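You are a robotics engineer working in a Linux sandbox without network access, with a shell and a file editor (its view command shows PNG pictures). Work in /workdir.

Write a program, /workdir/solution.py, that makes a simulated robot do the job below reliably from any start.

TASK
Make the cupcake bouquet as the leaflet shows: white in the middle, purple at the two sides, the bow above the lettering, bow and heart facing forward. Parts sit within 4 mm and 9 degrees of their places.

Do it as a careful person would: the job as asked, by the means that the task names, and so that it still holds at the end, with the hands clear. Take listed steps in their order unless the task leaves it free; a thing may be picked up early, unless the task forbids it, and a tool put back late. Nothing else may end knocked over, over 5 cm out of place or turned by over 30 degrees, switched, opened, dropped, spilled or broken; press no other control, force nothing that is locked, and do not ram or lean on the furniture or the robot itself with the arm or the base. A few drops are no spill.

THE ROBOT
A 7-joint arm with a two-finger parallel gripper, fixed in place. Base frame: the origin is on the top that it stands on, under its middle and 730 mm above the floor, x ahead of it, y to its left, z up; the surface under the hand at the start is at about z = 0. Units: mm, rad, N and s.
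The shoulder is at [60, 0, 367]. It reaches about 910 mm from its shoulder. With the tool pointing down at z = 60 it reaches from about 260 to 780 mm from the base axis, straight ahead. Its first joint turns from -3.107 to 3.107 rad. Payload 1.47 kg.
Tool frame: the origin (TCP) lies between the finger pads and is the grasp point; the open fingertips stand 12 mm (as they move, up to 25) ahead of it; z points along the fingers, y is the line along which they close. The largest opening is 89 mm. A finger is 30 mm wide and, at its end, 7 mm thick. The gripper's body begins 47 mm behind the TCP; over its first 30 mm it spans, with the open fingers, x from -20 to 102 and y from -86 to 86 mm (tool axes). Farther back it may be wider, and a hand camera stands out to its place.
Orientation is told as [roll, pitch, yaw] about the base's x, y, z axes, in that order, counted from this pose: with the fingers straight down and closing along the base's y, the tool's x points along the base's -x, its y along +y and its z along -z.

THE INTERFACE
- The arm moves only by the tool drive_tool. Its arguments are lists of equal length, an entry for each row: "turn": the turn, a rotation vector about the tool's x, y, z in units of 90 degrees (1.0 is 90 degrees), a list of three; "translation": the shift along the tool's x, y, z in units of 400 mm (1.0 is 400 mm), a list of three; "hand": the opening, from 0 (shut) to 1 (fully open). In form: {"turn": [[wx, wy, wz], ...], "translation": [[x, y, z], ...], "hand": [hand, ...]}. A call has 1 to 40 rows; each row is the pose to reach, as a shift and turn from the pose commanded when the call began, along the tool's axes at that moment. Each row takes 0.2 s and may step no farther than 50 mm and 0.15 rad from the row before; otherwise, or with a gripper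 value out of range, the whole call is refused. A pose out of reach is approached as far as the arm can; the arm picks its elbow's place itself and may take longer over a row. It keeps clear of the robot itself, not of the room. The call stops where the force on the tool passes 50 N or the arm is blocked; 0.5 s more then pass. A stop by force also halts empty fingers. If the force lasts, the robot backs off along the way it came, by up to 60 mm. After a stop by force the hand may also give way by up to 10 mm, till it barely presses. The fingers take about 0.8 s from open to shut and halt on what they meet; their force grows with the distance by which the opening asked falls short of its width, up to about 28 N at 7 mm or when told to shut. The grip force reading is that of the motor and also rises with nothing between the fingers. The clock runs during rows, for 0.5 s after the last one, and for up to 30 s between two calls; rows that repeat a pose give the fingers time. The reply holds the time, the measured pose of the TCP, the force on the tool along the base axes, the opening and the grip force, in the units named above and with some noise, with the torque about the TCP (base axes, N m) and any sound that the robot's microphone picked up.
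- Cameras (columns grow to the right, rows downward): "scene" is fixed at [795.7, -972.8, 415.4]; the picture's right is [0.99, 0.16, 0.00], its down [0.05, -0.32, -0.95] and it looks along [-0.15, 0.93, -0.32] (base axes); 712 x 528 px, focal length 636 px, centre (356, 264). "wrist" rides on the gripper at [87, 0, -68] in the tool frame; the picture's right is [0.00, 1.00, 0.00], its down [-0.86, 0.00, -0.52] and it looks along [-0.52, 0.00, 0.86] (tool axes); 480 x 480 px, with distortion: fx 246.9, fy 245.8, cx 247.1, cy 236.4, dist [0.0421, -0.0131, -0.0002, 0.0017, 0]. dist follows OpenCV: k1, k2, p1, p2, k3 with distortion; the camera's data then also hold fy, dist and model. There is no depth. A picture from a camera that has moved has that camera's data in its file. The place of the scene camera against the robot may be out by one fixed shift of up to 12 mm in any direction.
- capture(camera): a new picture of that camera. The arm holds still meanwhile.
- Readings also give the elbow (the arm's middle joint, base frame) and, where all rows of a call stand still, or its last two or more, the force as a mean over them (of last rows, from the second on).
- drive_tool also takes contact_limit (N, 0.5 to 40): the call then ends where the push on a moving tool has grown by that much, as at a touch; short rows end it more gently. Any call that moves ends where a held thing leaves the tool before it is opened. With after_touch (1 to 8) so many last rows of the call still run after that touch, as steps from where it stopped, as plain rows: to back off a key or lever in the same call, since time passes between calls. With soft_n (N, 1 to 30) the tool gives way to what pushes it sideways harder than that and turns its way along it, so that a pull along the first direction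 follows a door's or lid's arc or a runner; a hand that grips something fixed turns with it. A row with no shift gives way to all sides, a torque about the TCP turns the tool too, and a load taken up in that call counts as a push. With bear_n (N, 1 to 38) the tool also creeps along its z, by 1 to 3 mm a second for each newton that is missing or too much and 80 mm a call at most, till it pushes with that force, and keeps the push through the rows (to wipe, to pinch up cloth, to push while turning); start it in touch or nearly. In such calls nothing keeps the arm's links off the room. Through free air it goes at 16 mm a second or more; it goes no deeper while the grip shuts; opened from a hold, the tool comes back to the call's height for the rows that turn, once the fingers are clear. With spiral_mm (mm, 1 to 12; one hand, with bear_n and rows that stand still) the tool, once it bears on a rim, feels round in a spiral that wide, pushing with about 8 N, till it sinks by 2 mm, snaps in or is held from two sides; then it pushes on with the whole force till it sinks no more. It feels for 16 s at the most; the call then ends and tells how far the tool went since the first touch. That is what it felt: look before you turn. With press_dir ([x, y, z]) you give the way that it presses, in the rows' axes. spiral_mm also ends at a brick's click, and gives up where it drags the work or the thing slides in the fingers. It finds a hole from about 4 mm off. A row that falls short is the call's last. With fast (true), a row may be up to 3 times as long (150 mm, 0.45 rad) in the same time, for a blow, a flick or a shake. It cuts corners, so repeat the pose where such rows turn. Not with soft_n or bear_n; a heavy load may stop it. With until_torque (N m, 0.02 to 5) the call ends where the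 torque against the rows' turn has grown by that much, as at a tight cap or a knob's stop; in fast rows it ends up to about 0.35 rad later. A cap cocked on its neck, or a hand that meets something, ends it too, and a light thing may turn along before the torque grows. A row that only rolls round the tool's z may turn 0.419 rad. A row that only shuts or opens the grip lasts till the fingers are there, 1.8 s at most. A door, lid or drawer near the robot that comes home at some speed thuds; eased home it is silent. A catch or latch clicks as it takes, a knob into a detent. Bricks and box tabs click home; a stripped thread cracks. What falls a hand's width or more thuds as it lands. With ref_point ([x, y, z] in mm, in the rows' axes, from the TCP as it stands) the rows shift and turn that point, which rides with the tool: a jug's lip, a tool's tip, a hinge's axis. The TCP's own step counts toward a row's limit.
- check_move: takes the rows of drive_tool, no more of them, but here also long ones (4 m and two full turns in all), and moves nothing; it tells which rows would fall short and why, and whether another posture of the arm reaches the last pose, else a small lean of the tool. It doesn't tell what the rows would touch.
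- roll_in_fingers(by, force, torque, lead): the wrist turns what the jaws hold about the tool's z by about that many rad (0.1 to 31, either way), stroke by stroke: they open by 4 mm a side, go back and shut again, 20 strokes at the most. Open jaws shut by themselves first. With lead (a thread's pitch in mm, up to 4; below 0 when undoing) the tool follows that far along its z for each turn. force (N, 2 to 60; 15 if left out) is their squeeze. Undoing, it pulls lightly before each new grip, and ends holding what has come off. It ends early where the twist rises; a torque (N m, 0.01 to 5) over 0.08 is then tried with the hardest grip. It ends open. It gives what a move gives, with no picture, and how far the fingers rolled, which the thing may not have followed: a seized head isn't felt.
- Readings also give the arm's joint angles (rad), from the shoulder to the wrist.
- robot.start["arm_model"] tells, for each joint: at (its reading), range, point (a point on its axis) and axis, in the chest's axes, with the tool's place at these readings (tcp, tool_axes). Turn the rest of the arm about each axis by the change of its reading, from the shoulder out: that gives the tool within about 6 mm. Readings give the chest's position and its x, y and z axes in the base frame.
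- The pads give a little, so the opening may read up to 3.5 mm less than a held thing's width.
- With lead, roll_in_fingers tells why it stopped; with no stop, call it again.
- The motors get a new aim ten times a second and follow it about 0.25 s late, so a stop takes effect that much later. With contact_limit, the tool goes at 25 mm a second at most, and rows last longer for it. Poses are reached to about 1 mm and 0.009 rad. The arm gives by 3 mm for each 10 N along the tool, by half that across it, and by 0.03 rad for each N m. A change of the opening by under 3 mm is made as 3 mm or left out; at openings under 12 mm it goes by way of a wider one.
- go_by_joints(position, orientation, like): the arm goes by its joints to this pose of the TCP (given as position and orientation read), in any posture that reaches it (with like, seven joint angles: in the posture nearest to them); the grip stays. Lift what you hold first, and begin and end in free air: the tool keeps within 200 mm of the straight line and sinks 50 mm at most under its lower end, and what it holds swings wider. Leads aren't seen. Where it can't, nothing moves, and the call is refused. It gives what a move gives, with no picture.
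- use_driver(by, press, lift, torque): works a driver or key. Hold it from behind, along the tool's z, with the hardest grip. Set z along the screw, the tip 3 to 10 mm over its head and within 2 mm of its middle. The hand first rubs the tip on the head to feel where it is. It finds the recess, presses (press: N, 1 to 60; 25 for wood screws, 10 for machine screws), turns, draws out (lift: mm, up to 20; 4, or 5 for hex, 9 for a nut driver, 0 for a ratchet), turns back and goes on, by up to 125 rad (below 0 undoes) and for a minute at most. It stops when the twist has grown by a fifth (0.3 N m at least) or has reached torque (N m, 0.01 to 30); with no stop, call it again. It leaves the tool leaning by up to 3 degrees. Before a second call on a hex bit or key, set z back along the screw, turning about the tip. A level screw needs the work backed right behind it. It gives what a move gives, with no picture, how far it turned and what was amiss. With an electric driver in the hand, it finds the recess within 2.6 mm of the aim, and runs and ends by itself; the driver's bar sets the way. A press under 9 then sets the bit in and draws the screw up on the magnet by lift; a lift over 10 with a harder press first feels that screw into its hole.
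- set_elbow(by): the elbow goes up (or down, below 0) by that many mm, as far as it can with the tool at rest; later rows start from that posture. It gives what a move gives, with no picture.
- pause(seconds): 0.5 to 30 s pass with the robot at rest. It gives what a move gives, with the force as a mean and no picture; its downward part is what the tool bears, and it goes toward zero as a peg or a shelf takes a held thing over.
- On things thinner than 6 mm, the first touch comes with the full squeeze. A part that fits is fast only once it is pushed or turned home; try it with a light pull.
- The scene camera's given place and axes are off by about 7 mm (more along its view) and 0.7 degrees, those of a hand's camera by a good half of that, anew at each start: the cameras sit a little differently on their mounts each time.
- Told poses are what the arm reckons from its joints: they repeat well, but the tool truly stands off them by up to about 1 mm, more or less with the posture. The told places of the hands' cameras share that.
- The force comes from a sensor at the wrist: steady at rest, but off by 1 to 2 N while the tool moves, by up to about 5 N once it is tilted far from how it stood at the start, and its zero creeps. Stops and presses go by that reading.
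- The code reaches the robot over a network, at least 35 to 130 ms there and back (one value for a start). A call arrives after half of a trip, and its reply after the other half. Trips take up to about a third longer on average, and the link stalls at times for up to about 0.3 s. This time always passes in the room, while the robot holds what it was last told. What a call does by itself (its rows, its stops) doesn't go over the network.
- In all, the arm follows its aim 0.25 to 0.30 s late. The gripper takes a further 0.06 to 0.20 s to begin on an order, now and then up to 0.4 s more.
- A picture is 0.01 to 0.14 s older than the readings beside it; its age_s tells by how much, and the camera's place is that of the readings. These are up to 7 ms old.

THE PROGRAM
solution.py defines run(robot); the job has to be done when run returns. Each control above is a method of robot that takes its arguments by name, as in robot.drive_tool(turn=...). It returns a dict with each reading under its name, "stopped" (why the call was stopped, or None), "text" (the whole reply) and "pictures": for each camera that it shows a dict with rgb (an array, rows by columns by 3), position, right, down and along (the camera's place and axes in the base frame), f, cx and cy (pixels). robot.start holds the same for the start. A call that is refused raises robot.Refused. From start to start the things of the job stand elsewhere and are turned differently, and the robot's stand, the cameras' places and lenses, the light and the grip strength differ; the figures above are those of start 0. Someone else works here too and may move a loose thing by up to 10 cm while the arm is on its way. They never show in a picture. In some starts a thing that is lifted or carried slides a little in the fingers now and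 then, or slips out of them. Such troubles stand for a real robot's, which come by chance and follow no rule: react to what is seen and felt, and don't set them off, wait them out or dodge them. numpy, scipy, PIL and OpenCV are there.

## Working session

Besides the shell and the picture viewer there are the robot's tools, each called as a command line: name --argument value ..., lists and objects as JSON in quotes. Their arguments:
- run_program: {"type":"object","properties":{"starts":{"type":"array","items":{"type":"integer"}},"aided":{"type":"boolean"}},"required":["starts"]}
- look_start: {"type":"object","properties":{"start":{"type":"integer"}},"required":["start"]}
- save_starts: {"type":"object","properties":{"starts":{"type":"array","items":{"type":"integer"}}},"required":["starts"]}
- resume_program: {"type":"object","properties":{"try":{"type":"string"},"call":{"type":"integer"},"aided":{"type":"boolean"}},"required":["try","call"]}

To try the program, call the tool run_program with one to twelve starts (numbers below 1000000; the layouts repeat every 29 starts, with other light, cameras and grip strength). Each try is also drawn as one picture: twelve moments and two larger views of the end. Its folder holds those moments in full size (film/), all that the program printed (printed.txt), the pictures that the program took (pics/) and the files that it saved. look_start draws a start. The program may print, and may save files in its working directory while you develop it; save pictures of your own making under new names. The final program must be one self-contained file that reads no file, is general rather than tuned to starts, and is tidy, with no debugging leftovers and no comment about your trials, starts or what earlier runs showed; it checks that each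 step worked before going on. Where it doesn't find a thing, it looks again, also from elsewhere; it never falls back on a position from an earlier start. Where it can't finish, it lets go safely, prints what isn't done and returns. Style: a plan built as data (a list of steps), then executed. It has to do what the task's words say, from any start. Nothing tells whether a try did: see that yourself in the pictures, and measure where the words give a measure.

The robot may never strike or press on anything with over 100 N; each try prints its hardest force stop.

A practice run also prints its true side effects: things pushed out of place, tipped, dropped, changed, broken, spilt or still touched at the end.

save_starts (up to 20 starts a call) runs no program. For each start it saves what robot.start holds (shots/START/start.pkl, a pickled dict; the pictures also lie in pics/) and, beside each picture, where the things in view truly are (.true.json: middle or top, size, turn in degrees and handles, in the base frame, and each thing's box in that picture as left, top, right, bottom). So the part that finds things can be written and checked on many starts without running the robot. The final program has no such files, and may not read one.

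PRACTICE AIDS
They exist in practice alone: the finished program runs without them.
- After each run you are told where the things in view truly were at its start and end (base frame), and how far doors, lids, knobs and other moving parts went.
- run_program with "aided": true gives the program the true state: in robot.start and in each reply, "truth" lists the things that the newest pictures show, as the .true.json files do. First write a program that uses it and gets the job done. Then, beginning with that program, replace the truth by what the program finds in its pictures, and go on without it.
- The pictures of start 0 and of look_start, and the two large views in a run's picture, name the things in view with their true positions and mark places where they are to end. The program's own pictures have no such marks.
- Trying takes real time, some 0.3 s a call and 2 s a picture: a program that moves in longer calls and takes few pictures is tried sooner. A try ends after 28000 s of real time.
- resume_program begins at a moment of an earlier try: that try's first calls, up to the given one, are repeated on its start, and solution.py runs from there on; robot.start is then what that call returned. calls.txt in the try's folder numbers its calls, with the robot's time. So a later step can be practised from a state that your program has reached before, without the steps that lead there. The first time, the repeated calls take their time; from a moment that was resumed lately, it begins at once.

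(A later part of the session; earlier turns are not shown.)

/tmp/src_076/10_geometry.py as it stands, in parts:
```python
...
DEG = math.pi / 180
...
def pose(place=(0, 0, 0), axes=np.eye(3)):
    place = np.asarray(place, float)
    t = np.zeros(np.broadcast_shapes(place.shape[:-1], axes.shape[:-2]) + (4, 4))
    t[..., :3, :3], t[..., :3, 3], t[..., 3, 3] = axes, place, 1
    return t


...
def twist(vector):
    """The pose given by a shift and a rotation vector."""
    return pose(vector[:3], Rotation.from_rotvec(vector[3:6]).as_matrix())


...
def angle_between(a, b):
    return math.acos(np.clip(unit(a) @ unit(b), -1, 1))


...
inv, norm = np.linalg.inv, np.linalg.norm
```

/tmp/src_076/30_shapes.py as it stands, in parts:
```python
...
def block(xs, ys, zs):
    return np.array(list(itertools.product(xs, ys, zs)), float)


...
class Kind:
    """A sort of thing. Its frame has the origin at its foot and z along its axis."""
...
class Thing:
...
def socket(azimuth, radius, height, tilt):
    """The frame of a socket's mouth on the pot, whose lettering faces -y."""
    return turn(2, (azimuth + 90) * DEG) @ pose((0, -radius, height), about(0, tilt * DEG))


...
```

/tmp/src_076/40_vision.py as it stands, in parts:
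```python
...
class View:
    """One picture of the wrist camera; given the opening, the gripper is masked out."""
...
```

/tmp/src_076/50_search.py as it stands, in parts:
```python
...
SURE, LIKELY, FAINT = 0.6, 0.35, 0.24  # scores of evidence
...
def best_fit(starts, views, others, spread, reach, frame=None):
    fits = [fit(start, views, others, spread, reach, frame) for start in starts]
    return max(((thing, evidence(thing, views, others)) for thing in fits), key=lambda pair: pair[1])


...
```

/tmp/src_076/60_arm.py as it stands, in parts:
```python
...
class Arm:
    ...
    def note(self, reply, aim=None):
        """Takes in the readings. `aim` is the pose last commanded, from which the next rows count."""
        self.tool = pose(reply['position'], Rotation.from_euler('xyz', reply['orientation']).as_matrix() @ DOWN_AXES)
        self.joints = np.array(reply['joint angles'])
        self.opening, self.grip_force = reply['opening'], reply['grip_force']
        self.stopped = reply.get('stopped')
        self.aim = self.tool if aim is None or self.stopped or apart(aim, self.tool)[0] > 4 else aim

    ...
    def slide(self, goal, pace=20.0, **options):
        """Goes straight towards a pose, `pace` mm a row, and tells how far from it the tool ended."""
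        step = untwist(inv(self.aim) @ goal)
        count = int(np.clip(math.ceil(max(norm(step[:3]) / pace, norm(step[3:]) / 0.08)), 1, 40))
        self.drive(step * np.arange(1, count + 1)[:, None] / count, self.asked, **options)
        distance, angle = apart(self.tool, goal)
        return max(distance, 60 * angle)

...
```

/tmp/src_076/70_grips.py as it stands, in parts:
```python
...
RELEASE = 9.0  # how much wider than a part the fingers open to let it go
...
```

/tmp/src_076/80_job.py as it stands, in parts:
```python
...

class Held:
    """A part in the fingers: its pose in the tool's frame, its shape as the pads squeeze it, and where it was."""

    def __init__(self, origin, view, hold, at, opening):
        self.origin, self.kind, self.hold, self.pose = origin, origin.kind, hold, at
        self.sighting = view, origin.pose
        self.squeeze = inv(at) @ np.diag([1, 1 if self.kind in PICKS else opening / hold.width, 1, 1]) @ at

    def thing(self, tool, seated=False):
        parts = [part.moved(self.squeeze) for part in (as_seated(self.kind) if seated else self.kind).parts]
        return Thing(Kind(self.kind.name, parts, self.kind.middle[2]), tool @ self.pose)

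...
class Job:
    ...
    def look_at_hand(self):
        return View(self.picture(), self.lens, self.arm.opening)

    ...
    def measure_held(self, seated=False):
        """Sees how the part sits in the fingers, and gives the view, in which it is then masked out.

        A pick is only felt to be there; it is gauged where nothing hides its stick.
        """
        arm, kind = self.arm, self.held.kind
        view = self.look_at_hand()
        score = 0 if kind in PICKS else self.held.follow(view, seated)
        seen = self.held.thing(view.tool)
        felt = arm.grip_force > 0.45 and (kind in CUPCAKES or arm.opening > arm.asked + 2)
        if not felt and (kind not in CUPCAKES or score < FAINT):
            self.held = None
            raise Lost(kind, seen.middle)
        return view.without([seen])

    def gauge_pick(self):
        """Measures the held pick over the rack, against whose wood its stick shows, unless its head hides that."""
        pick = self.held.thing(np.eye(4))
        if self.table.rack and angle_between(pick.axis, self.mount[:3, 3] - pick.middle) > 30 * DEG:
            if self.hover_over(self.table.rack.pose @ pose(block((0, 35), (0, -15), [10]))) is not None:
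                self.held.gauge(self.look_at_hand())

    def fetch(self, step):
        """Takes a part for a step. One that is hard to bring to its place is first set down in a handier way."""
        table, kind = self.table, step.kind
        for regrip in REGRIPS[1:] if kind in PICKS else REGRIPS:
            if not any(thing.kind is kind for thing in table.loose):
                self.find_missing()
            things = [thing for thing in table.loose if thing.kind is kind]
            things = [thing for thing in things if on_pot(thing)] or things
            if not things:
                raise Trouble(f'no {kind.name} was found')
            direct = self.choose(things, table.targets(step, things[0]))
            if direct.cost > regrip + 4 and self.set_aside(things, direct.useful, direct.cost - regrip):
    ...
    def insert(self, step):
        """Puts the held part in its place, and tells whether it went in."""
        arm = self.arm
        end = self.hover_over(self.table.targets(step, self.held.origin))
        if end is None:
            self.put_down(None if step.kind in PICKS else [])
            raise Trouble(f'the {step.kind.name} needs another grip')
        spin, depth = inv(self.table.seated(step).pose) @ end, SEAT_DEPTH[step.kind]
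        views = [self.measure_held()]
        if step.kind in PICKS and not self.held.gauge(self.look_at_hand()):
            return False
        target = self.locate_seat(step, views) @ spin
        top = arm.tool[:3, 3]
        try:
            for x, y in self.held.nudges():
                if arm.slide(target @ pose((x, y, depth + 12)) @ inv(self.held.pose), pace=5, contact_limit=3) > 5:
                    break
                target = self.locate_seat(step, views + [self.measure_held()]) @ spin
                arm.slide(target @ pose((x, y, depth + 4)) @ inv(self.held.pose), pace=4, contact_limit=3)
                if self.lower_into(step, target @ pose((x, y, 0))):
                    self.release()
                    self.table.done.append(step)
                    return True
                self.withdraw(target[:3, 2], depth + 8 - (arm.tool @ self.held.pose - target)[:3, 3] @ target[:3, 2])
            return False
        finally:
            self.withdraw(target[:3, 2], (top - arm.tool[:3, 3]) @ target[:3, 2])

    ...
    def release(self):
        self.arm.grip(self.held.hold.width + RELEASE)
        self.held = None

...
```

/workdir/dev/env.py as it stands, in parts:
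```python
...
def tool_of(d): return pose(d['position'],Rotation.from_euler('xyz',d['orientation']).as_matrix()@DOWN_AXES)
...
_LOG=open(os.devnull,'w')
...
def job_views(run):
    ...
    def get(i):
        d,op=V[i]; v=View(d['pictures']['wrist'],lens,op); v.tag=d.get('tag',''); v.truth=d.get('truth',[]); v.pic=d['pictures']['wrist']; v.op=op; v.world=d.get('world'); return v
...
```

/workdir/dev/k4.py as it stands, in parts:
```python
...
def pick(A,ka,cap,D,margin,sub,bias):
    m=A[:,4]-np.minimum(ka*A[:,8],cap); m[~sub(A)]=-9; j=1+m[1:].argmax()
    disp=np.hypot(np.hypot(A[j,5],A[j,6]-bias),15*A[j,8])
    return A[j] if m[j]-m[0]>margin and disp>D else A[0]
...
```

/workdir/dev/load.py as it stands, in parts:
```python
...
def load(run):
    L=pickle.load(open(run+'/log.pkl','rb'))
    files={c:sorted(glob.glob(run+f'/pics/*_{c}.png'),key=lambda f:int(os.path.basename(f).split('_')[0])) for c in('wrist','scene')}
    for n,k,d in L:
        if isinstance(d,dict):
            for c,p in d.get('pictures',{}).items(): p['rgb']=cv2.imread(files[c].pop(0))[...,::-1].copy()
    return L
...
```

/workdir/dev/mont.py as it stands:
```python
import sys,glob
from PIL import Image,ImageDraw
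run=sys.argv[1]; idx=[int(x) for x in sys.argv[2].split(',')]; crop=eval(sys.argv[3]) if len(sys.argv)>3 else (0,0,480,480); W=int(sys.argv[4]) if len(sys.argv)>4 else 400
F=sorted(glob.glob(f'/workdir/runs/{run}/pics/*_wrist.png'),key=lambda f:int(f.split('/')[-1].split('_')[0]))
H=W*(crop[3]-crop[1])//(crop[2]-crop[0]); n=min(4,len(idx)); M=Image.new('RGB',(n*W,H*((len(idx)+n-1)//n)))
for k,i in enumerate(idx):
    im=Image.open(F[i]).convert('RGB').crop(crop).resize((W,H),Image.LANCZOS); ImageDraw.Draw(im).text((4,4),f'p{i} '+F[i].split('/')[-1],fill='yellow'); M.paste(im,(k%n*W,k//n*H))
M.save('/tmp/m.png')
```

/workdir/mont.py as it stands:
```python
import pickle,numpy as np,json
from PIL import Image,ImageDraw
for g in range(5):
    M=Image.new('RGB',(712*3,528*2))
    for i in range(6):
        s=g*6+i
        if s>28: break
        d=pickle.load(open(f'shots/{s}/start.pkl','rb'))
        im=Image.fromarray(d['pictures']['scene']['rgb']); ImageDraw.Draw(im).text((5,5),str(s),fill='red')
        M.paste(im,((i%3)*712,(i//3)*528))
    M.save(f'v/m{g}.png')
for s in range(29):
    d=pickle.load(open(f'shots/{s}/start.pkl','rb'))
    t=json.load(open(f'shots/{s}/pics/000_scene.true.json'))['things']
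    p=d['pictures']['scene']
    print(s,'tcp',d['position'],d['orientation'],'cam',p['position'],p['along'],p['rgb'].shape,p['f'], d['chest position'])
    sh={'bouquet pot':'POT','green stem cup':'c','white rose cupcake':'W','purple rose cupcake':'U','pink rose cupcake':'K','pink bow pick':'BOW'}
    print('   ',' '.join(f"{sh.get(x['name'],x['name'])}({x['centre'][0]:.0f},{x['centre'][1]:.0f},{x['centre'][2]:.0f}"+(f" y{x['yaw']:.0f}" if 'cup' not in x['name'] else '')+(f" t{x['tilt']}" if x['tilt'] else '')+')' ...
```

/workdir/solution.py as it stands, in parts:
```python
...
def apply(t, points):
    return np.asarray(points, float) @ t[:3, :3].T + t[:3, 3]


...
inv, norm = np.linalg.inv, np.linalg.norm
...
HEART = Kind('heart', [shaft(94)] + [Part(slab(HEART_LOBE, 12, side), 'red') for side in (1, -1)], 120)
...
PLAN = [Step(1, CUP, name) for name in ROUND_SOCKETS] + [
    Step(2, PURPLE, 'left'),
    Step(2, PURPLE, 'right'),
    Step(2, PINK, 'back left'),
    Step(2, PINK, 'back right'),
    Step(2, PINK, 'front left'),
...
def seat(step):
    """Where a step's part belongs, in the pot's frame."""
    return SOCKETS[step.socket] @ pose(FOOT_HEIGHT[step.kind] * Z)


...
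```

```bash
cd /workdir && grep -n "^STICK" solution.py; grep -n "    def grip" -A16 src/60_arm.py; grep -n "    def slide" -A24 src/60_arm.py; cat > dev/a23.py <<'E'
from env import *
for s in sys.argv[1:]:
    run='/workdir/runs/'+s
    L=pickle.load(open(run+'/log.pkl','rb')); w=None
    W=[x[2]['world'] for x in L if isinstance(x[2],dict) and 'world' in x[2]][-1]; S=W['things'][0][1]@seat(PLAN[14])
    for i,(n,k,d) in enumerate(L):
        if not isinstance(d,dict): continue
        w=d.get('world',w)
        if w and w['held'] and w['held'][0]=='heart' and 'insert/release' in d.get('tag',''): j=i; hp=w['held'][1]
    print(s)
    for i in range(j-8,j+2):
        n,k,d=L[i]
        if 'orientation' not in d: continue
        p=inv(S)@tool_of(d)@hp
        print(' ',i,n[:5],d['tag'][-22:].ljust(22),'head',(apply(p,HEART.middle)-HEART.middle).round(1),'foot',p[:2,3].round(1),'F',(np.array(d['force'])@S[:3,:3]).round(1),d['opening'],bool(d['stopped']))
E
cd dev; python3 a23.py 076_start249 076_start253 076_start254
```

```text
312:STICK = 5.6
1277:STICK_HIDDEN = 15  # the cost of a lean at which a pick's head hides its stick from the camera
118:    def grip(self, opening):
119-        self.drive(np.zeros((1, 6)), opening)
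120-
121-    def await_steady_grip(self):
122-        """Waits until the fingers, which may chatter on a soft part, have come to rest."""
123-        readings = []
124-        for _ in range(20):
125-            readings.append((self.opening, self.grip_force))
126-            if len(readings) > 2 and (np.ptp(readings[-3:], axis=0) < (0.6, 1.5)).all():
127-                return
128-            self.note(self.robot.pause(seconds=0.6), self.aim)
129-
130-    def slide(self, goal, pace=20.0, **options):
131-        """Goes straight towards a pose, `pace` mm a row, and tells how far from it the tool ended."""
132-        step = untwist(inv(self.aim) @ goal)
133-        count = int(np.clip(math.ceil(max(norm(step[:3]) / pace, norm(step[3:]) / 0.08)), 1, 40))
134-        self.drive(step * np.arange(1, count + 1)[:, None] / count, self.asked, **options)
130:    def slide(self, goal, pace=20.0, **options):
131-        """Goes straight towards a pose, `pace` mm a row, and tells how far from it the tool ended."""
132-        step = untwist(inv(self.aim) @ goal)
133-        count = int(np.clip(math.ceil(max(norm(step[:3]) / pace, norm(step[3:]) / 0.08)), 1, 40))
134-        self.drive(step * np.arange(1, count + 1)[:, None] / count, self.asked, **options)
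135-        distance, angle = apart(self.tool, goal)
136-        return max(distance, 60 * angle)
137-
138-    def bear(self, direction, stroke=(0, 0, 0), **forces):
139-        """Presses in a direction, for three seconds on the spot or slowly along a stroke."""
140-        axes = self.tool[:3, :3]
141-        rows = np.linspace(0, np.r_[stroke @ axes, 0, 0, 0], 40 if any(stroke) else 15)
142-        self.drive(rows, self.asked, press_dir=(direction @ axes).tolist(), **forces)
143-
144-    def swing(self, posture):
145-        """Goes by the joints and tells whether it arrived.
146-
147-        If that is refused, it feels its way straight there or, if the tool has to turn, goes in two halves.
148-        """
149-        goal = forward(posture)[0]
150-        orientation = Rotation.from_matrix(goal[:3, :3] @ DOWN_AXES).as_euler('xyz')
151-        try:
152-            self.note(self.robot.go_by_joints(position=goal[:3, 3].tolist(), orientation=orientation.tolist(),
153-                                              like=posture.tolist()), goal)
154-        except self.robot.Refused:
076_start249
  474 drive e/attempt/insert/slide head [-0.   0.  25.7] foot [-0.2  0.4] F [ 0.4 -0.5 -0.9] 12.0 False
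  475 drive nsert/lower_into/slide head [-0.7  0.2  1. ] foot [-1.4  0.4] F [ 1.  -0.2  2.2] 12.0 False
  477 drive wer_into/resists/slide head [-0.2  0.1  6.6] foot [-1.2  0.4] F [-0.6 -0.7 -1.1] 12.0 False
  478 drive wer_into/resists/slide head [-0.2  1.6  6.7] foot [-1.  1.] F [-0.1 -0.7 -0.3] 12.0 True
  479 drive wer_into/resists/slide head [-0.5  0.2  8.5] foot [-1.7  0.8] F [ 1.1 -0.5 -0.3] 12.0 False
  480 drive wer_into/resists/slide head [-0.5  0.2  1.4] foot [-1.8  1. ] F [ 0.5 -0.3 -0.2] 12.0 False
  481 drive pt/insert/release/grip head [-0.5  0.2  1.4] foot [-1.8  1. ] F [ 0.5 -0.2 -0. ] 20.7 False
  482 drive /insert/withdraw/slide head [-0.3  0.2 95. ] foot [-1.8  1.5] F [ 0.2 -0.6 -0.4] 20.7 False
076_start253
  476 drive e/attempt/insert/slide head [ 0.3 -0.  26. ] foot [0.3 0.2] F [ 0.1 -0.4  0.3] 12.0 False
  477 drive nsert/lower_into/slide head [-0.2 -0.1  1.9] foot [-1.2  0.2] F [-0.9 -0.9  4.2] 12.0 False
  479 drive wer_into/resists/slide head [-0.3 -0.3  7. ] foot [-1.2  0.1] F [-0.2 -0.5 -0.1] 12.0 False
  480 drive wer_into/resists/slide head [-0.4  1.1  6.9] foot [-1.2  0.9] F [-0.1 -1.6  0.2] 12.0 True
  481 drive wer_into/resists/slide head [-0.3  0.1  9.2] foot [-0.9  0.6] F [-0.2 -0.3  0.2] 12.0 False
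  482 drive wer_into/resists/slide head [ 0. -0.  2.] foot [-1.   0.3] F [-1.  -0.5  0.7] 12.0 False
  483 drive pt/insert/release/grip head [-0.1 -0.   2. ] foot [-1.1  0.3] F [-0.1 -0.3  0.4] 20.8 False
  484 drive /insert/withdraw/slide head [ 0.4 -0.7 95.5] foot [-0.5 -0.4] F [ 0.2 -0.3  0.4] 20.8 False
076_start254
  485 drive e/attempt/insert/slide head [ 0.   0.1 26.7] foot [0. 0.] F [-0.3  0.4  0.3] 12.0 False
  486 drive nsert/lower_into/slide head [0.4 0.2 1.2] foot [0.2 0.2] F [-0.6  0.   2.8] 12.0 False
  488 drive wer_into/resists/slide head [-0.1 -0.1  7.4] foot [-0.5  0.5] F [0.6 0.2 0.1] 12.0 False
  489 drive wer_into/resists/slide head [0.1 1.1 7.4] foot [-0.2  1.5] F [-0.1 -1.1  0.3] 12.0 True
  490 drive wer_into/resists/slide head [-0.4  0.2  8.5] foot [-0.7  0.6] F [ 0.3 -0.   0.3] 12.0 False
  491 drive wer_into/resists/slide head [ 0.  -0.   1.2] foot [-0.6  0.4] F [ 0.1 -0.4  0.6] 12.0 False
  492 drive pt/insert/release/grip head [-0.   0.1  1.2] foot [-0.5  0.4] F [-0.1 -0.2  0.6] 20.9 False
  493 drive /insert/withdraw/slide head [-0.2  0.3 95.1] foot [-0.4  0.7] F [-0.1  0.1  0.3] 20.9 False
```

```bash
cd /workdir && cat > /tmp/exp_head.py <<'E'
import numpy as np
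def show(robot, tag):
    d = robot.capture(camera='wrist'); im = d['pictures']['wrist']['rgb'].astype(float)
    m = (im[..., 0] > 2.2 * im[..., 1]) & (im[..., 0] > 2.2 * im[..., 2]) & (im[..., 0] > 50); m[:, :200] = m[:, 300:] = 0
    v, u = np.nonzero(m)
    t = [(np.round(x['centre'], 1).tolist()) for x in d.get('truth', []) if 'heart' in x['name']]
    print(tag, d['opening'], d['force'], 'top', np.percentile(v, 1) if len(v) else 0, 'u', u.mean().round(1) if len(v) else 0, t)
def grip(robot, *os):
    robot.drive_tool(turn=[[0, 0, 0]] * len(os), translation=[[0, 0, 0]] * len(os), hand=[o / 89 for o in os])
E
cat /tmp/exp_head.py - > solution.py <<'E'
def run(robot):
    show(robot, 'held')
    grip(robot, 21); show(robot, 'open')
    robot.pause(seconds=1); show(robot, 'later')
    robot.pause(seconds=3); show(robot, 'later')
    robot.pause(seconds=10); show(robot, 'later')
E
sed -n 480,482p runs/076_start249/calls.txt
```

```text
480 644.3 s drive_tool
481 645.5 s drive_tool
482 647.6 s drive_tool
```

resume_program --try "076_start249" --call 480 --aided true

```text
start 249: the program crashed; ended at 644 s after 1 calls; force stops 0; side effects: cb heart is still touched; picture: runs/078_start249/film.png
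truly, at the start (base frame, mm): bouquet pot middle [518.0, -143.0, 59.0], turned 140.0 degrees; green stem cup middle [219.0, 14.0, 19.0], turned 156.0 degrees; green stem cup middle [335.0, 154.0, 29.0], turned -56.0 degrees; green stem cup middle [397.0, 195.0, 29.0], turned -56.0 degrees; green stem cup middle [248.0, -105.0, 19.0], turned 165.0 degrees; green stem cup middle [323.0, -233.0, 19.0], turned -121.0 degrees; green stem cup middle [515.0, 76.0, 20.0], turned 102.0 degrees; green stem cup middle [435.0, 137.0, 29.0], turned -56.0 degrees; white rose cupcake middle [600.0, -384.0, 28.0], turned -154.0 degrees; purple rose cupcake middle [697.0, -414.0, 28.0], turned -107.0 degrees; pink rose cupcake middle [569.0, -321.0, 28.0], turned -60.0 degrees; pink rose cupcake middle [714.0, -502.0, 28.0], turned -93.0 degrees; purple rose cupcake middle [636.0, -289.0, 28.0], turned 34.0 degrees; pink rose cupcake middle [631.0, -447.0, 28.0], turned 81.0 degrees; pink rose cupcake middle [709.0, -200.0, 24.0], turned 117.0 degrees; pink bow pick middle [358.0, 253.0, 55.0], turned -56.0 degrees
truly, at the end (base frame, mm): bouquet pot middle [518.0, -143.0, 59.0], turned 140.0 degrees; green stem cup middle [516.0, -145.0, 117.0], turned -78.0 degrees; green stem cup middle [505.0, -211.0, 99.0], turned -101.0 degrees; green stem cup middle [568.0, -187.0, 99.0], turned -156.0 degrees; green stem cup middle [527.0, -80.0, 99.0], turned 150.0 degrees; green stem cup middle [454.0, -168.0, 99.0], turned -125.0 degrees; green stem cup middle [579.0, -122.0, 99.0], turned 167.0 degrees; green stem cup middle [465.0, -103.0, 99.0], turned -34.0 degrees; white rose cupcake middle [516.0, -145.0, 145.0], turned -141.0 degrees; purple rose cupcake middle [454.0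, -95.0, 124.0], turned 47.0 degrees; pink rose cupcake middle [502.0, -224.0, 124.0], turned -68.0 degrees; pink rose cupcake middle [529.0, -66.0, 124.0], turned 30.0 degrees; purple rose cupcake middle [578.0, -196.0, 124.0], turned -4.0 degrees; pink rose cupcake middle [592.0, -117.0, 124.0], turned 119.0 degrees; pink rose cupcake middle [441.0, -173.0, 124.0], turned 38.0 degrees; pink bow pick middle [357.0, 253.0, 55.0], turned -56.0 degrees
Traceback (most recent call last):
  File "solution.py", line 11, in run
    show(robot, 'held')
    ~~~~^^^^^^^^^^^^^^^
  File "solution.py", line 7, in show
    print(tag, d['opening'], d['force'], 'top', np.percentile(v, 1) if len(v) else 0, 'u', u.mean().round(1) if len(v) else 0, t)
               ~^^^^^^^^^^^
KeyError: 'opening'
```

```bash
cd /workdir && sed -i "s/d\['opening'\], d\['force'\], //" solution.py /tmp/exp_head.py
```

```text
(no output)
```

resume_program --try "076_start249" --call 480 --aided true

```text
start 249: the program ran to its end; ended at 661 s after 9 calls; force stops 0; side effects: cb heart is still touched; picture: runs/079_start249/film.png
truly, at the start (base frame, mm): bouquet pot middle [518.0, -143.0, 59.0], turned 140.0 degrees; green stem cup middle [219.0, 14.0, 19.0], turned 156.0 degrees; green stem cup middle [335.0, 154.0, 29.0], turned -56.0 degrees; green stem cup middle [397.0, 195.0, 29.0], turned -56.0 degrees; green stem cup middle [248.0, -105.0, 19.0], turned 165.0 degrees; green stem cup middle [323.0, -233.0, 19.0], turned -121.0 degrees; green stem cup middle [515.0, 76.0, 20.0], turned 102.0 degrees; green stem cup middle [435.0, 137.0, 29.0], turned -56.0 degrees; white rose cupcake middle [600.0, -384.0, 28.0], turned -154.0 degrees; purple rose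 cupcake middle [697.0, -414.0, 28.0], turned -107.0 degrees; pink rose cupcake middle [569.0, -321.0, 28.0], turned -60.0 degrees; pink rose cupcake middle [714.0, -502.0, 28.0], turned -93.0 degrees; purple rose cupcake middle [636.0, -289.0, 28.0], turned 34.0 degrees; pink rose cupcake middle [631.0, -447.0, 28.0], turned 81.0 degrees; pink rose cupcake middle [709.0, -200.0, 24.0], turned 117.0 degrees; pink bow pick middle [358.0, 253.0, 55.0], turned -56.0 degrees
truly, at the end (base frame, mm): bouquet pot middle [518.0, -143.0, 59.0], turned 140.0 degrees; green stem cup middle [516.0, -145.0, 117.0], turned -78.0 degrees; green stem cup middle [505.0, -211.0, 99.0], turned -101.0 degrees; green stem cup middle [568.0, -187.0, 99.0], turned -156.0 degrees; green stem cup middle [527.0, -80.0, 99.0], turned 149.0 degrees; green stem cup middle [454.0, -168.0, 99.0], turned -126.0 degrees; green stem cup middle [579.0, -122.0, 99.0], turned 167.0 degrees; green stem cup middle [465.0, -103.0, 99.0], turned -34.0 degrees; white rose cupcake middle [516.0, -145.0, 145.0], turned -141.0 degrees; purple rose cupcake middle [454.0, -95.0, 124.0], turned 46.0 degrees; pink rose cupcake middle [502.0, -224.0, 124.0], turned -68.0 degrees; pink rose cupcake middle [529.0, -66.0, 124.0], turned 30.0 degrees; purple rose cupcake middle [578.0, -196.0, 124.0], turned -4.0 degrees; pink rose cupcake middle [592.0, -117.0, 124.0], turned 120.0 degrees; pink rose cupcake middle [441.0, -173.0, 124.0], turned 38.0 degrees; pink bow pick middle [357.0, 253.0, 55.0], turned -56.0 degrees
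held top 271.0 u 239.2 []
open top 268.15 u 226.4 []
later top 268.0 u 226.4 []
later top 268.0 u 226.5 []
later top 268.0 u 226.4 []
```

```bash
cd /workdir && cat /tmp/exp_head.py - > solution.py <<'E'
def run(robot):
    for name, seq in (('13-16-21', (13, 16, 21)), ('15-21', (15, 21)), ('21', (21,)), ('12-15-21', (12.1, 15.2, 21)), ('14-21', (14, 21)), ('21', (21,)), ('13-21', (13, 21)), ('21', (21,))):
        show(robot, name + ' held')
        for o in seq:
            grip(robot, o); d = robot.pause(seconds=1); show(robot, f'   {d["opening"]}')
        grip(robot, 15); grip(robot, 0); robot.pause(seconds=1)
E
```

```text
(no output)
```

resume_program --try "076_start249" --call 480 --aided true

```text
start 249: the program ran to its end; ended at 716 s after 77 calls; force stops 0; side effects: cb heart is still touched; picture: runs/080_start249/film.png
truly, at the start (base frame, mm): bouquet pot middle [518.0, -143.0, 59.0], turned 140.0 degrees; green stem cup middle [219.0, 14.0, 19.0], turned 156.0 degrees; green stem cup middle [335.0, 154.0, 29.0], turned -56.0 degrees; green stem cup middle [397.0, 195.0, 29.0], turned -56.0 degrees; green stem cup middle [248.0, -105.0, 19.0], turned 165.0 degrees; green stem cup middle [323.0, -233.0, 19.0], turned -121.0 degrees; green stem cup middle [515.0, 76.0, 20.0], turned 102.0 degrees; green stem cup middle [435.0, 137.0, 29.0], turned -56.0 degrees; white rose cupcake middle [600.0, -384.0, 28.0], turned -154.0 degrees; purple rose cupcake middle [697.0, -414.0, 28.0], turned -107.0 degrees; pink rose cupcake middle [569.0, -321.0, 28.0], turned -60.0 degrees; pink rose cupcake middle [714.0, -502.0, 28.0], turned -93.0 degrees; purple rose cupcake middle [636.0, -289.0, 28.0], turned 34.0 degrees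; pink rose cupcake middle [631.0, -447.0, 28.0], turned 81.0 degrees; pink rose cupcake middle [709.0, -200.0, 24.0], turned 117.0 degrees; pink bow pick middle [358.0, 253.0, 55.0], turned -56.0 degrees
truly, at the end (base frame, mm): bouquet pot middle [518.0, -143.0, 59.0], turned 140.0 degrees; green stem cup middle [516.0, -145.0, 117.0], turned -78.0 degrees; green stem cup middle [505.0, -211.0, 99.0], turned -102.0 degrees; green stem cup middle [568.0, -187.0, 99.0], turned -156.0 degrees; green stem cup middle [527.0, -80.0, 99.0], turned 148.0 degrees; green stem cup middle [454.0, -168.0, 99.0], turned -125.0 degrees; green stem cup middle [579.0, -122.0, 99.0], turned 166.0 degrees; green stem cup middle [465.0, -103.0, 99.0], turned -35.0 degrees; white rose cupcake middle [516.0, -145.0, 145.0], turned -141.0 degrees; purple rose cupcake middle [454.0, -95.0, 124.0], turned 45.0 degrees; pink rose cupcake middle [502.0, -224.0, 124.0], turned -68.0 degrees; pink rose cupcake middle [529.0, -66.0, 124.0], turned 29.0 degrees; purple rose cupcake middle [578.0, -196.0, 124.0], turned -4.0 degrees; pink rose cupcake middle [592.0, -118.0, 124.0], turned 120.0 degrees; pink rose cupcake middle [441.0, -173.0, 124.0], turned 38.0 degrees; pink bow pick middle [357.0, 253.0, 55.0], turned -56.0 degrees
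13-16-21 held top 271.0 u 239.2 []
   12.9 top 268.0 u 238.1 []
   16.0 top 268.0 u 238.5 []
   20.7 top 268.0 u 226.3 []
15-21 held top 268.0 u 239.6 []
   14.8 top 268.65 u 236.9 []
   20.7 top 269.0 u 237.6 []
21 held top 268.35 u 239.4 []
   20.7 top 268.0 u 239.0 []
12-15-21 held top 268.0 u 239.4 []
   12.0 top 268.0 u 239.3 []
   14.8 top 268.0 u 236.8 []
   20.7 top 268.0 u 237.1 []
14-21 held top 268.0 u 239.3 []
   14.0 top 269.0 u 238.2 []
   20.7 top 269.0 u 238.4 []
21 held top 269.0 u 239.3 []
   20.7 top 271.0 u 239.4 []
13-21 held top 271.0 u 239.1 []
   12.9 top 277.0 u 239.0 []
   20.7 top 277.0 u 239.2 []
21 held top 277.0 u 239.2 []
   20.7 top 277.09 u 239.4 []
```

```bash
cd /workdir && ls runs/080_start249/pics/*wrist.png | wc -l && python3 dev/mont.py 080_start249 -23,-22,-21,-20,-19,-17,-15,-1 "(170,220,320,370)" 300
```

```text
23
```

View /tmp/m.png

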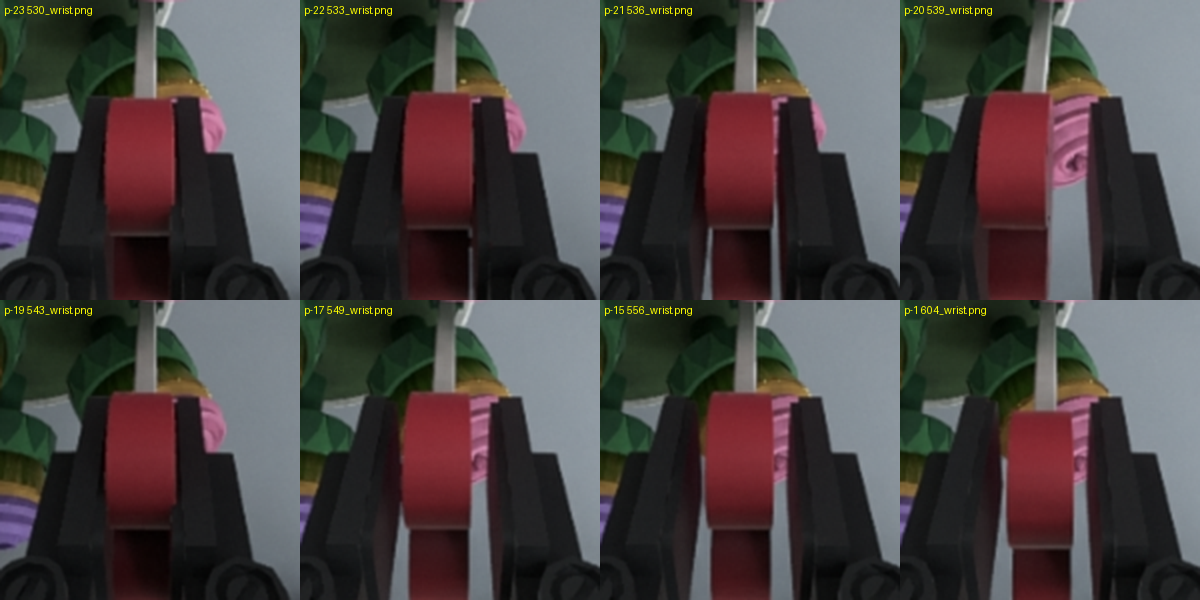

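```bash
cd /workdir && cp /tmp/solution_final_076.py solution.py && grep -n "^def fit" -A34 src/40_vision.py && grep -n "^def best_fit" -A8 src/*.py && grep -n "^def lathe" -A8 src/*.py && grep -n "    def drive" -A16 src/60_arm.py && grep -n "    def note" -A12 src/60_arm.py
```

```text
213:def fit(thing, views, others, spread, reach, frame=None, calibrate=False):
214-    """The thing, moved so that its outlines lie on the edges in the views.
215-
216-    `spread` tells how far it may be off, as a shift and a turn in its own axes or those of `frame`.
217-    With `calibrate`, the errors of the lens are estimated along with it.
218-    """
219-    if not views:
220-        return thing
221-    lens = views[0].lens
222-    pivot = pose(thing.kind.middle, np.eye(3) if frame is None else (inv(thing.pose) @ frame)[:3, :3])
223-    state, error = np.zeros(15 if calibrate else 6), lens.error
224-    certainty = np.eye(len(state))
225-
226-    def placed(x):
227-        return thing.pose @ pivot @ twist(x[:6] * spread) @ inv(pivot)
228-
229-    def residuals(x):
230-        return misses(edges, placed(x), error + lens.doubt @ x[6:] if calibrate else None)
231-
232-    for _ in range(14):
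233-        edges = [find_edges(view, Thing(thing.kind, placed(state)), others, reach) for view in views]
234-        miss = residuals(state)
235-        if len(miss) < 8:
236-            break
237-        slopes = np.stack([(residuals(state + 0.01 * step) - miss) * 100 for step in np.eye(len(state))], 1)
238-        change, left = np.zeros(len(state)), miss
239-        for _ in range(5):
240-            noise = max(0.4, 0.15 * reach, 1.5 * np.median(np.abs(left)))
241-            weighted = slopes.T / (4 * (noise ** 2 + left ** 2))
242-            certainty = weighted @ slopes + np.eye(len(state))
243-            change = -np.linalg.solve(certainty, weighted @ miss + state)
244-            left = miss + slopes @ change
245-        state = state + change
246-        if calibrate:
247-            lens.error = error + lens.doubt @ state[6:]
src/50_search.py:72:def best_fit(starts, views, others, spread, reach, frame=None):
src/50_search.py-73-    fits = [fit(start, views, others, spread, reach, frame) for start in starts]
src/50_search.py-74-    return max(((thing, evidence(thing, views, others)) for thing in fits), key=lambda pair: pair[1])
src/50_search.py-75-
src/50_search.py-76-
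src/50_search.py-77-def lowest(thing):
src/50_search.py-78-    return min(apply(thing.pose, part.points)[:, 2].min() for part in thing.kind.parts)
src/50_search.py-79-
src/50_search.py-80-
src/30_shapes.py:27:def lathe(*profile, sides=32):
src/30_shapes.py-28-    return np.array([(r * math.cos(a), r * math.sin(a), z) for r, z in profile for a in around(sides)])
src/30_shapes.py-29-
src/30_shapes.py-30-
src/30_shapes.py-31-def block(xs, ys, zs):
src/30_shapes.py-32-    return np.array(list(itertools.product(xs, ys, zs)), float)
src/30_shapes.py-33-
src/30_shapes.py-34-
src/30_shapes.py-35-def slab(outline, thickness, side=1, bevel=0):
111:    def drive(self, rows, opening, **options):
112-        self.asked = opening
113-        reply = self.robot.drive_tool(turn=(rows[:, 3:] / (math.pi / 2)).tolist(),
114-                                      translation=(rows[:, :3] / 400).tolist(),
115-                                      hand=[float(opening) / FULL_OPENING] * len(rows), **options)
116-        self.note(reply, None if {'soft_n', 'bear_n'} & set(options) else self.aim @ twist(rows[-1]))
117-
118-    def grip(self, opening):
119-        self.drive(np.zeros((1, 6)), opening)
120-
121-    def await_steady_grip(self):
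122-        """Waits until the fingers, which may chatter on a soft part, have come to rest."""
123-        readings = []
124-        for _ in range(20):
125-            readings.append((self.opening, self.grip_force))
126-            if len(readings) > 2 and (np.ptp(readings[-3:], axis=0) < (0.6, 1.5)).all():
127-                return
103:    def note(self, reply, aim=None):
104-        """Takes in the readings. `aim` is the pose last commanded, from which the next rows count."""
105-        self.tool = pose(reply['position'], Rotation.from_euler('xyz', reply['orientation']).as_matrix() @ DOWN_AXES)
106-        self.joints = np.array(reply['joint angles'])
107-        self.opening, self.grip_force = reply['opening'], reply['grip_force']
108-        self.stopped = reply.get('stopped')
109-        self.aim = self.tool if aim is None or self.stopped or apart(aim, self.tool)[0] > 4 else aim
110-
111-    def drive(self, rows, opening, **options):
112-        self.asked = opening
113-        reply = self.robot.drive_tool(turn=(rows[:, 3:] / (math.pi / 2)).tolist(),
114-                                      translation=(rows[:, :3] / 400).tolist(),
115-                                      hand=[float(opening) / FULL_OPENING] * len(rows), **options)
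```

```bash
cd /workdir && cat dev/rs.sh; cat dev/mkr.py | head -30; cat dev/build.sh; grep -n "^class Kind" -A12 src/30_shapes.py; grep -n "^def evidence" -A12 src/*.py; grep -n "^FAINT\|^SURE\|LIKELY =" src/*.py
```

```text
grep -v "   held\| approach \|find_missing\|measure_held \[\] ->\|check_seat\|   pot \|locate_seat\|cupcake \(left\|right\|back\|front\|middle\)\| take \| update " $1/dev.txt | sed 's/\[<pot.*<leaflet[^>]*>\]//' | cut -c1-${2:-170}
# mkr.py RUN N_DONE [drop spec] : dev build that resumes the run at the look after N_DONE steps; prints the call
import sys,pickle,glob
run,n=sys.argv[1],int(sys.argv[2]); drops=sys.argv[3] if len(sys.argv)>3 else '{}'
L=pickle.load(open(f'/workdir/runs/{run}/log.pkl','rb'))
c=[i for i,(nm,k,d) in enumerate(L) if isinstance(d,dict) and d.get('world') and len(d['world']['done'])==n and d['tag'].endswith('attempt')][0]
w=L[c][2]['world']
snip=f'''
_W=dict(error={w['error'].tolist()},cast={w['cast'].tolist()},things={[(a,b.tolist()) for a,b in w['things']]},done={w['done']})
_DROPS={drops}
_K={{k.name:k for k in (POT,RACK,LEAFLET,CUP,HEART,BOW)+CUPCAKES}}
_ji=Job.__init__
def _jinit(self,robot):
    robot.start=dict(robot.pause(seconds=0.5),pictures=robot.capture(camera='wrist')['pictures']); _ji(self,robot)
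Job.__init__=_jinit
def begin(self):
    self.lens=Lens(self.robot.start['pictures']['wrist'],self.mount); self.lens.error=np.array(_W['error']); self.lens.cast=np.array(_W['cast'],np.float32); T=self.table
    for n,p in _W['things']:
        th=Thing(_K[n],np.array(p))
        setattr(T,n,th) if n in('pot','rack','leaflet') else T.loose.append(th)
    T.done=[PLAN[i] for i in _W['done']]; T.ground=[np.array(p) for p in {[b[:2,3].tolist() for a,b in [d['world'] for nm,k,d in L if isinstance(d,dict) and d.get('world') and 'execute' in d['tag']][0]['things'][3:]]}]
    self.arm.asked=self.arm.opening
Job.begin=begin
def _drop(self,where):
    todo=_DROPS.get(self.held.kind.name,[])
    if todo and todo[0][0]=='lay' and where=='lift':
        _,(x,y,yaw)=todo.pop(0); a=self.arm.asked; d=about(2,yaw*DEG)@X; k=self.held.kind
        foot=np.r_[x,y,12]-k.middle[2]*d
        for tl in (50,35,20,10):
            end=_ho(self,[pose(foot,axes_along(d*math.tan(tl*DEG)+Z,np.cross(d,Z)))])
            if end is not None: break
#!/bin/sh
cd /workdir
if [ "$1" = final ]; then cat src/*.py | grep -v 'file=_LOG' > solution.py; else cat src/*.py dev/wrap.py > solution.py; fi
python3 -m py_compile solution.py && rm -rf __pycache__; wc -l solution.py
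42:class Kind:
43-    """A sort of thing. Its frame has the origin at its foot and z along its axis."""
44-
45-    def __init__(self, name, parts, middle):
46-        self.name, self.parts, self.middle = name, parts, np.array([0, 0, middle], float)
47-        self.radius = max(norm(p.points - self.middle, axis=1).max() for p in parts)
48-
49-
50-class Thing:
51-    def __init__(self, kind, at):
52-        self.kind, self.pose = kind, at
53-
54-    @property
src/40_vision.py:291:def evidence(thing, views, others):
src/40_vision.py-292-    """From 0 to 1, how well the views bear out that the thing is there."""
src/40_vision.py-293-    return support(thing, views, others) * coverage(thing, views, others)[0]
src/40_vision.py-294-
src/40_vision.py-295-
src/40_vision.py-296-def drift(old_view, old_frame, view, frame):
src/40_vision.py-297-    """The shift of the fine pattern of shade about a frame's origin between two views, or None if it is lost.
src/40_vision.py-298-
src/40_vision.py-299-    It is told along the frame's x and its z, the line of sight. A squeeze or a swivel scales the pattern unevenly,
src/40_vision.py-300-    so only what its width and height have in common counts as a change of distance.
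src/40_vision.py-301-    """
src/40_vision.py-302-    def pattern(image, pixels):
src/40_vision.py-303-        values = sample(image, pixels)
src/50_search.py:33:SURE, LIKELY, FAINT = 0.6, 0.35, 0.24  # scores of evidence
```

```bash
cd /workdir && cat > /tmp/e.py <<'E'
import sys; sys.path.insert(0,'dev'); import ed
ed.sub('src/80_job.py','''class Held:
''','''def leaning(pick, view):
    """A pick that stands in a socket, leaning about its foot as the view shows it."""
    hinged, leans = Kind(pick.kind.name, pick.kind.parts, 0), 0.03 * block((0, -1, 1), (0, -1, 1), [0])
    guesses = [Thing(hinged, pick.pose @ twist(np.r_[0, 0, 0, lean])) for lean in leans]
    seen, score = best_fit(guesses, [view], [], (0.2, 0.2, 0.2, 0.02, 0.02, 0.02), 5)
    print('   lean', f'{score:.2f}', apply(inv(pick.pose) @ seen.pose, pick.kind.middle) - pick.kind.middle, file=_LOG)
    return Thing(pick.kind, seen.pose) if score > FAINT else pick


class Held:
''')
ed.sub('src/80_job.py','''                    self.release()
                    self.table.done.append(step)
''','''                    let_go()
                    self.table.done.append(step)
''')
ed.sub('src/80_job.py','''        top = arm.tool[:3, 3]
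        try:
''','''        top, let_go = arm.tool[:3, 3], self.leave_upright if step.kind is HEART else self.release
        try:
''')
ed.sub('src/80_job.py','''        self.held = None

    # checking
''','''        self.held = None

    def leave_upright(self):
        """Lets a pick go on the floor of an upright socket. If it then tips in the socket's play, it is stood up."""
        arm, hold = self.arm, self.held.hold
        arm.slide(pose(-7 * Z) @ arm.aim, pace=0.6, contact_limit=2)
        home, upright = arm.tool, leaning(self.held.thing(arm.tool), self.look_at_hand())
        self.release()
        for _ in range(3):
            arm.wait(1)
            seen = leaning(upright, self.look_at_hand())
            lean = seen.middle - upright.middle
            if not 2.2 < norm(lean) < 9:
                return
            arm.slide(seen.pose @ inv(upright.pose) @ home, pace=2, contact_limit=3)
            for opening in hold.squeeze:
                arm.grip(opening)
            arm.slide(pose(-0.15 * lean) @ home, pace=1, contact_limit=3)
            arm.grip(hold.width + RELEASE)

    # checking
''')
ed.sub('src/60_arm.py','''    def await_steady_grip(self):
''','''    def wait(self, seconds):
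        self.note(self.robot.pause(seconds=seconds), self.aim)

    def await_steady_grip(self):
''')
ed.sub('src/60_arm.py','''            self.note(self.robot.pause(seconds=0.6), self.aim)
''','''            self.wait(0.6)
''')
E
python3 /tmp/e.py && cat > dev/a24.py <<'E'
from env import *
import env, json
from multiprocessing import Pool
def pic(f):
    p=json.load(open(f[:-3]+'json')); p['rgb']=cv2.imread(f)[...,::-1].copy(); return p
def one(run):
    import io; env._LOG=io.StringIO()
    g=job_views(run); L=g.L; w=None
    for i,(n,k,d) in enumerate(L):
        if not isinstance(d,dict): continue
        w=d.get('world',w)
        if w and w['held'] and w['held'][0]=='heart' and 'insert/release' in d.get('tag',''): j=i; hp=w['held'][1]
    i=max(k for k in g.all if k<j); v=g(i); t0=time.time()
    up=leaning(Thing(HEART,v.tool@hp),v); t=time.time()-t0
    leaning(up,v)
    if run.endswith('249'):
        F=sorted(glob.glob('/workdir/runs/080_start249/pics/*_wrist.png')); ops=[12,13,16,21,12,15,21,12,21,12,12,15,21,12,14,21,12,21,12,13,21,12,21]
        up=leaning(up,View(pic(F[4]),g.lens,12))
        for f,o in zip(F,ops):
            if o==21: leaning(up,View(pic(f),g.lens,o))
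    return f'{run[-3:]} tilt {angle_between(v.tool[:3,2],-Z)/DEG:.0f} op {v.op:.0f} {t:.1f}s '+' '.join(env._LOG.getvalue().replace('lean','').split())
np.set_printoptions(precision=1,suppress=True)
with Pool(4) as P: print('\n'.join(P.map(one,sorted(glob.glob('/workdir/runs/07[36]_*')))))
E
cd dev && python3 a24.py
```

```text
224 tilt 31 op 12 0.3s 0.20 [-3.1 0.4 -0. ] 0.20 [-3.1 0.4 -0. ]
225 tilt 15 op 12 0.3s 0.37 [-2.1 1.1 -0.1] 0.37 [ 0.1 -0. -0. ]
226 tilt 30 op 50 0.3s 0.60 [ 0. -0.6 -0. ] 0.59 [-0.1 0. -0. ]
227 tilt 15 op 12 0.3s 0.42 [ 3. 0. -0.] 0.44 [-0.1 0.2 0. ]
228 tilt 0 op 12 0.2s 0.45 [0.5 0.7 0. ] 0.45 [-0. 0.1 0. ]
229 tilt 32 op 12 0.3s 0.20 [-0.1 -0.1 0. ] 0.20 [-0.1 -0.1 0. ]
230 tilt 15 op 12 0.3s 0.37 [ 1.5 -0.4 0.1] 0.37 [ 0.4 -0.1 -0. ]
231 tilt 15 op 12 0.3s 0.25 [ 3.7 0.2 -0.1] 0.25 [-3.9 0.2 -0.1]
232 tilt 0 op 12 0.2s 0.56 [ 0.8 -0.8 0.1] 0.58 [0.1 0.1 0.1]
233 tilt 0 op 12 0.3s 0.45 [-0.3 0.6 -0.1] 0.46 [ 0.1 -0.1 -0.1]
243 tilt 30 op 12 0.3s 0.31 [-1.5 -0.3 -0. ] 0.32 [ 0.8 -0. 0.1]
252 tilt 45 op 12 0.3s 0.22 [-3.9 -0.4 -0.1] 0.22 [-3.9 -0.4 -0.1]
247 tilt 0 op 12 0.3s 0.43 [-0.4 -0.6 0.1] 0.42 [-0. 0.1 0.1]
248 tilt 15 op 12 0.3s 0.33 [-1.6 0.7 0. ] 0.34 [-0.3 0.2 -0. ]
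249 tilt 0 op 12 0.3s 0.50 [-1. 0. 0.1] 0.51 [-0.1 0.1 0.1] 0.45 [-0.9 0.8 0.1] 0.44 [-0.2 -5.6 -0.1] 0.59 [ 0.1 -0.9 0. ] 0.59 [ 0. -0.5 0. ] 0.56 [ 0.1 -0.9 0. ] 0.60 [-0.1 -0.6 0. ] 0.59 [ 1.1 -0.5 0. ] 0.62 [ 3.9 -0.6 -0. ] 0.62 [ 4. -0.6 -0. ]
250 tilt 30 op 12 0.4s 0.24 [ 3.2 0.1 -0. ] 0.24 [ 3.2 0.1 -0. ]
251 tilt 15 op 12 0.3s 0.41 [ 0.3 -0.2 -0. ] 0.42 [-0. 0. -0.]
253 tilt 30 op 12 0.2s 0.23 [ 0.5 -0.4 -0. ] 0.23 [ 0.5 -0.4 -0. ]
254 tilt 15 op 12 0.3s 0.35 [2. 0.9 0.1] 0.35 [ 0.3 -0.1 0.1]
255 tilt 16 op 12 0.2s 0.34 [-0.3 0.2 0. ] 0.34 [-0.2 0. -0. ]
263 tilt 45 op 12 0.3s 0.22 [-5.3 0.5 -0.2] 0.22 [-5.3 0.5 -0.2]
264 tilt 30 op 12 0.1s 0.28 [-5.4 0.4 -0.1] 0.28 [-1.3 0. -0.1]
266 tilt 15 op 12 0.3s 0.37 [ 5.3 -0.4 -0.1] 0.38 [ 0.1 -0.1 0. ]
267 tilt 30 op 12 0.1s 0.30 [-3.9 -0.3 -0.1] 0.31 [-1.6 -0.2 -0.1]
```

```bash
cd /workdir && cp /tmp/src_076/*.py src/ && grep -n "    def grip_for" -A58 src/80_job.py | grep -v _LOG | cut -d- -f2- && grep -n "    def things" -A12 src/55_plan.py | cut -d- -f2-
```

```text
289:    def grip_for(self, thing, useful):
        return best_grip(thing, useful, self.mount[:3, 3], self.table.things(but=thing), self.failed)

    def sight(self, thing, views):
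        """Brings the pose of a loose part up to date from close views."""
        others = self.table.things(but=thing)
        seen, score = refit(thing, views, others)
        if score < LIKELY or self.table.gone(seen, views[-1:], others):
            self.table.forget(thing)
            raise Lost(thing.kind, thing.middle)
        across = thing.pose[:3, 0]
        if thing.kind in PICKS:
            across = seen.pose[:3, 0] * math.copysign(1, seen.pose[:3, 0] @ across)
        thing.pose = pose(seen.pose[:3, 3], axes_along(seen.axis, across))  # of all that look alike, the least turned
        return score

    def approach(self, thing, useful):
        """Brings the open hand over a part, looks at it and its neighbours, and gives the grip and the views."""
        table, views = self.table, []
        if thing.tilt > 12 * DEG:
            views = self.close_views(thing)
            self.sight(thing, views)
        for _ in range(3):
            grip = self.grip_for(thing, useful)
            if not grip:
                break
            self.arm.grip(grip.opening)
            self.go_to_work(grip.posture, thing.pose @ grip.tool)
            views.append(self.look())
            self.sight(thing, views)
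            nearby = [other for other in table.loose + [table.rack]
                      if other and other is not thing and norm(other.middle - thing.middle) < 130 + other.kind.radius]
            for other in nearby:
                if table.gone(other, views[-1:], table.things(but=other)):
                    table.forget(other)
                    raise Lost(other.kind, other.middle)
            (cost,), _ = taking_costs(thing, grip.tool[None], grip.opening, self.mount[:3, 3], table.things(but=thing))
            distance, angle = apart(self.arm.tool, thing.pose @ grip.tool @ pose(-HOVER * Z))
            if cost < np.inf and distance < 20 and angle < 12 * DEG:
                return grip, views
        raise Trouble(f'the {thing.kind.name} cannot be gripped')

    def close_on(self, thing, grip, views):
        """Feels the way down around a part, centres on it by a last look, shuts the fingers and gives that view."""
        arm = self.arm
        arm.slide(thing.pose @ grip.tool @ pose(-45 * Z))
        if arm.slide(thing.pose @ grip.tool, pace=5, contact_limit=5) > 2.5:
            raise Trouble(f'the hand did not get to the {thing.kind.name}')
        view = self.look()
        self.sight(thing, views + [view])
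        distance, angle = apart(arm.tool, thing.pose @ grip.tool)
        if distance > 7 or angle > 10 * DEG:
            raise Trouble(f'the {thing.kind.name} has shifted')
        if distance > 1.2 or angle > 1.5 * DEG:
            arm.slide(thing.pose @ grip.tool, pace=3, contact_limit=5)
        for opening in grip.hold.squeeze:
            arm.grip(opening)
        arm.await_steady_grip()
62:    def things(self, but=None):
        """Everything known, but for one thing or one step's part."""
        seated = [self.seated(step) for step in self.done if step != but and self.pot]
        return [thing for thing in self.around_pot() + [self.pot] + seated if thing and thing is not but]

    def bouquet(self):
        """The pot and all that has been put on it, as one shape."""
        parts = [part.moved(at_rest(step)) for step in self.done for part in as_seated(step.kind).parts]
        return Kind('bouquet', POT.parts + parts, POT.middle[2])

    def missing(self, held=None):
        wanted = Counter(step.kind for step in PLAN if step not in self.done)
        wanted.update({POT: self.pot_gone, RACK: not self.rack, LEAFLET: not self.leaflet})
```

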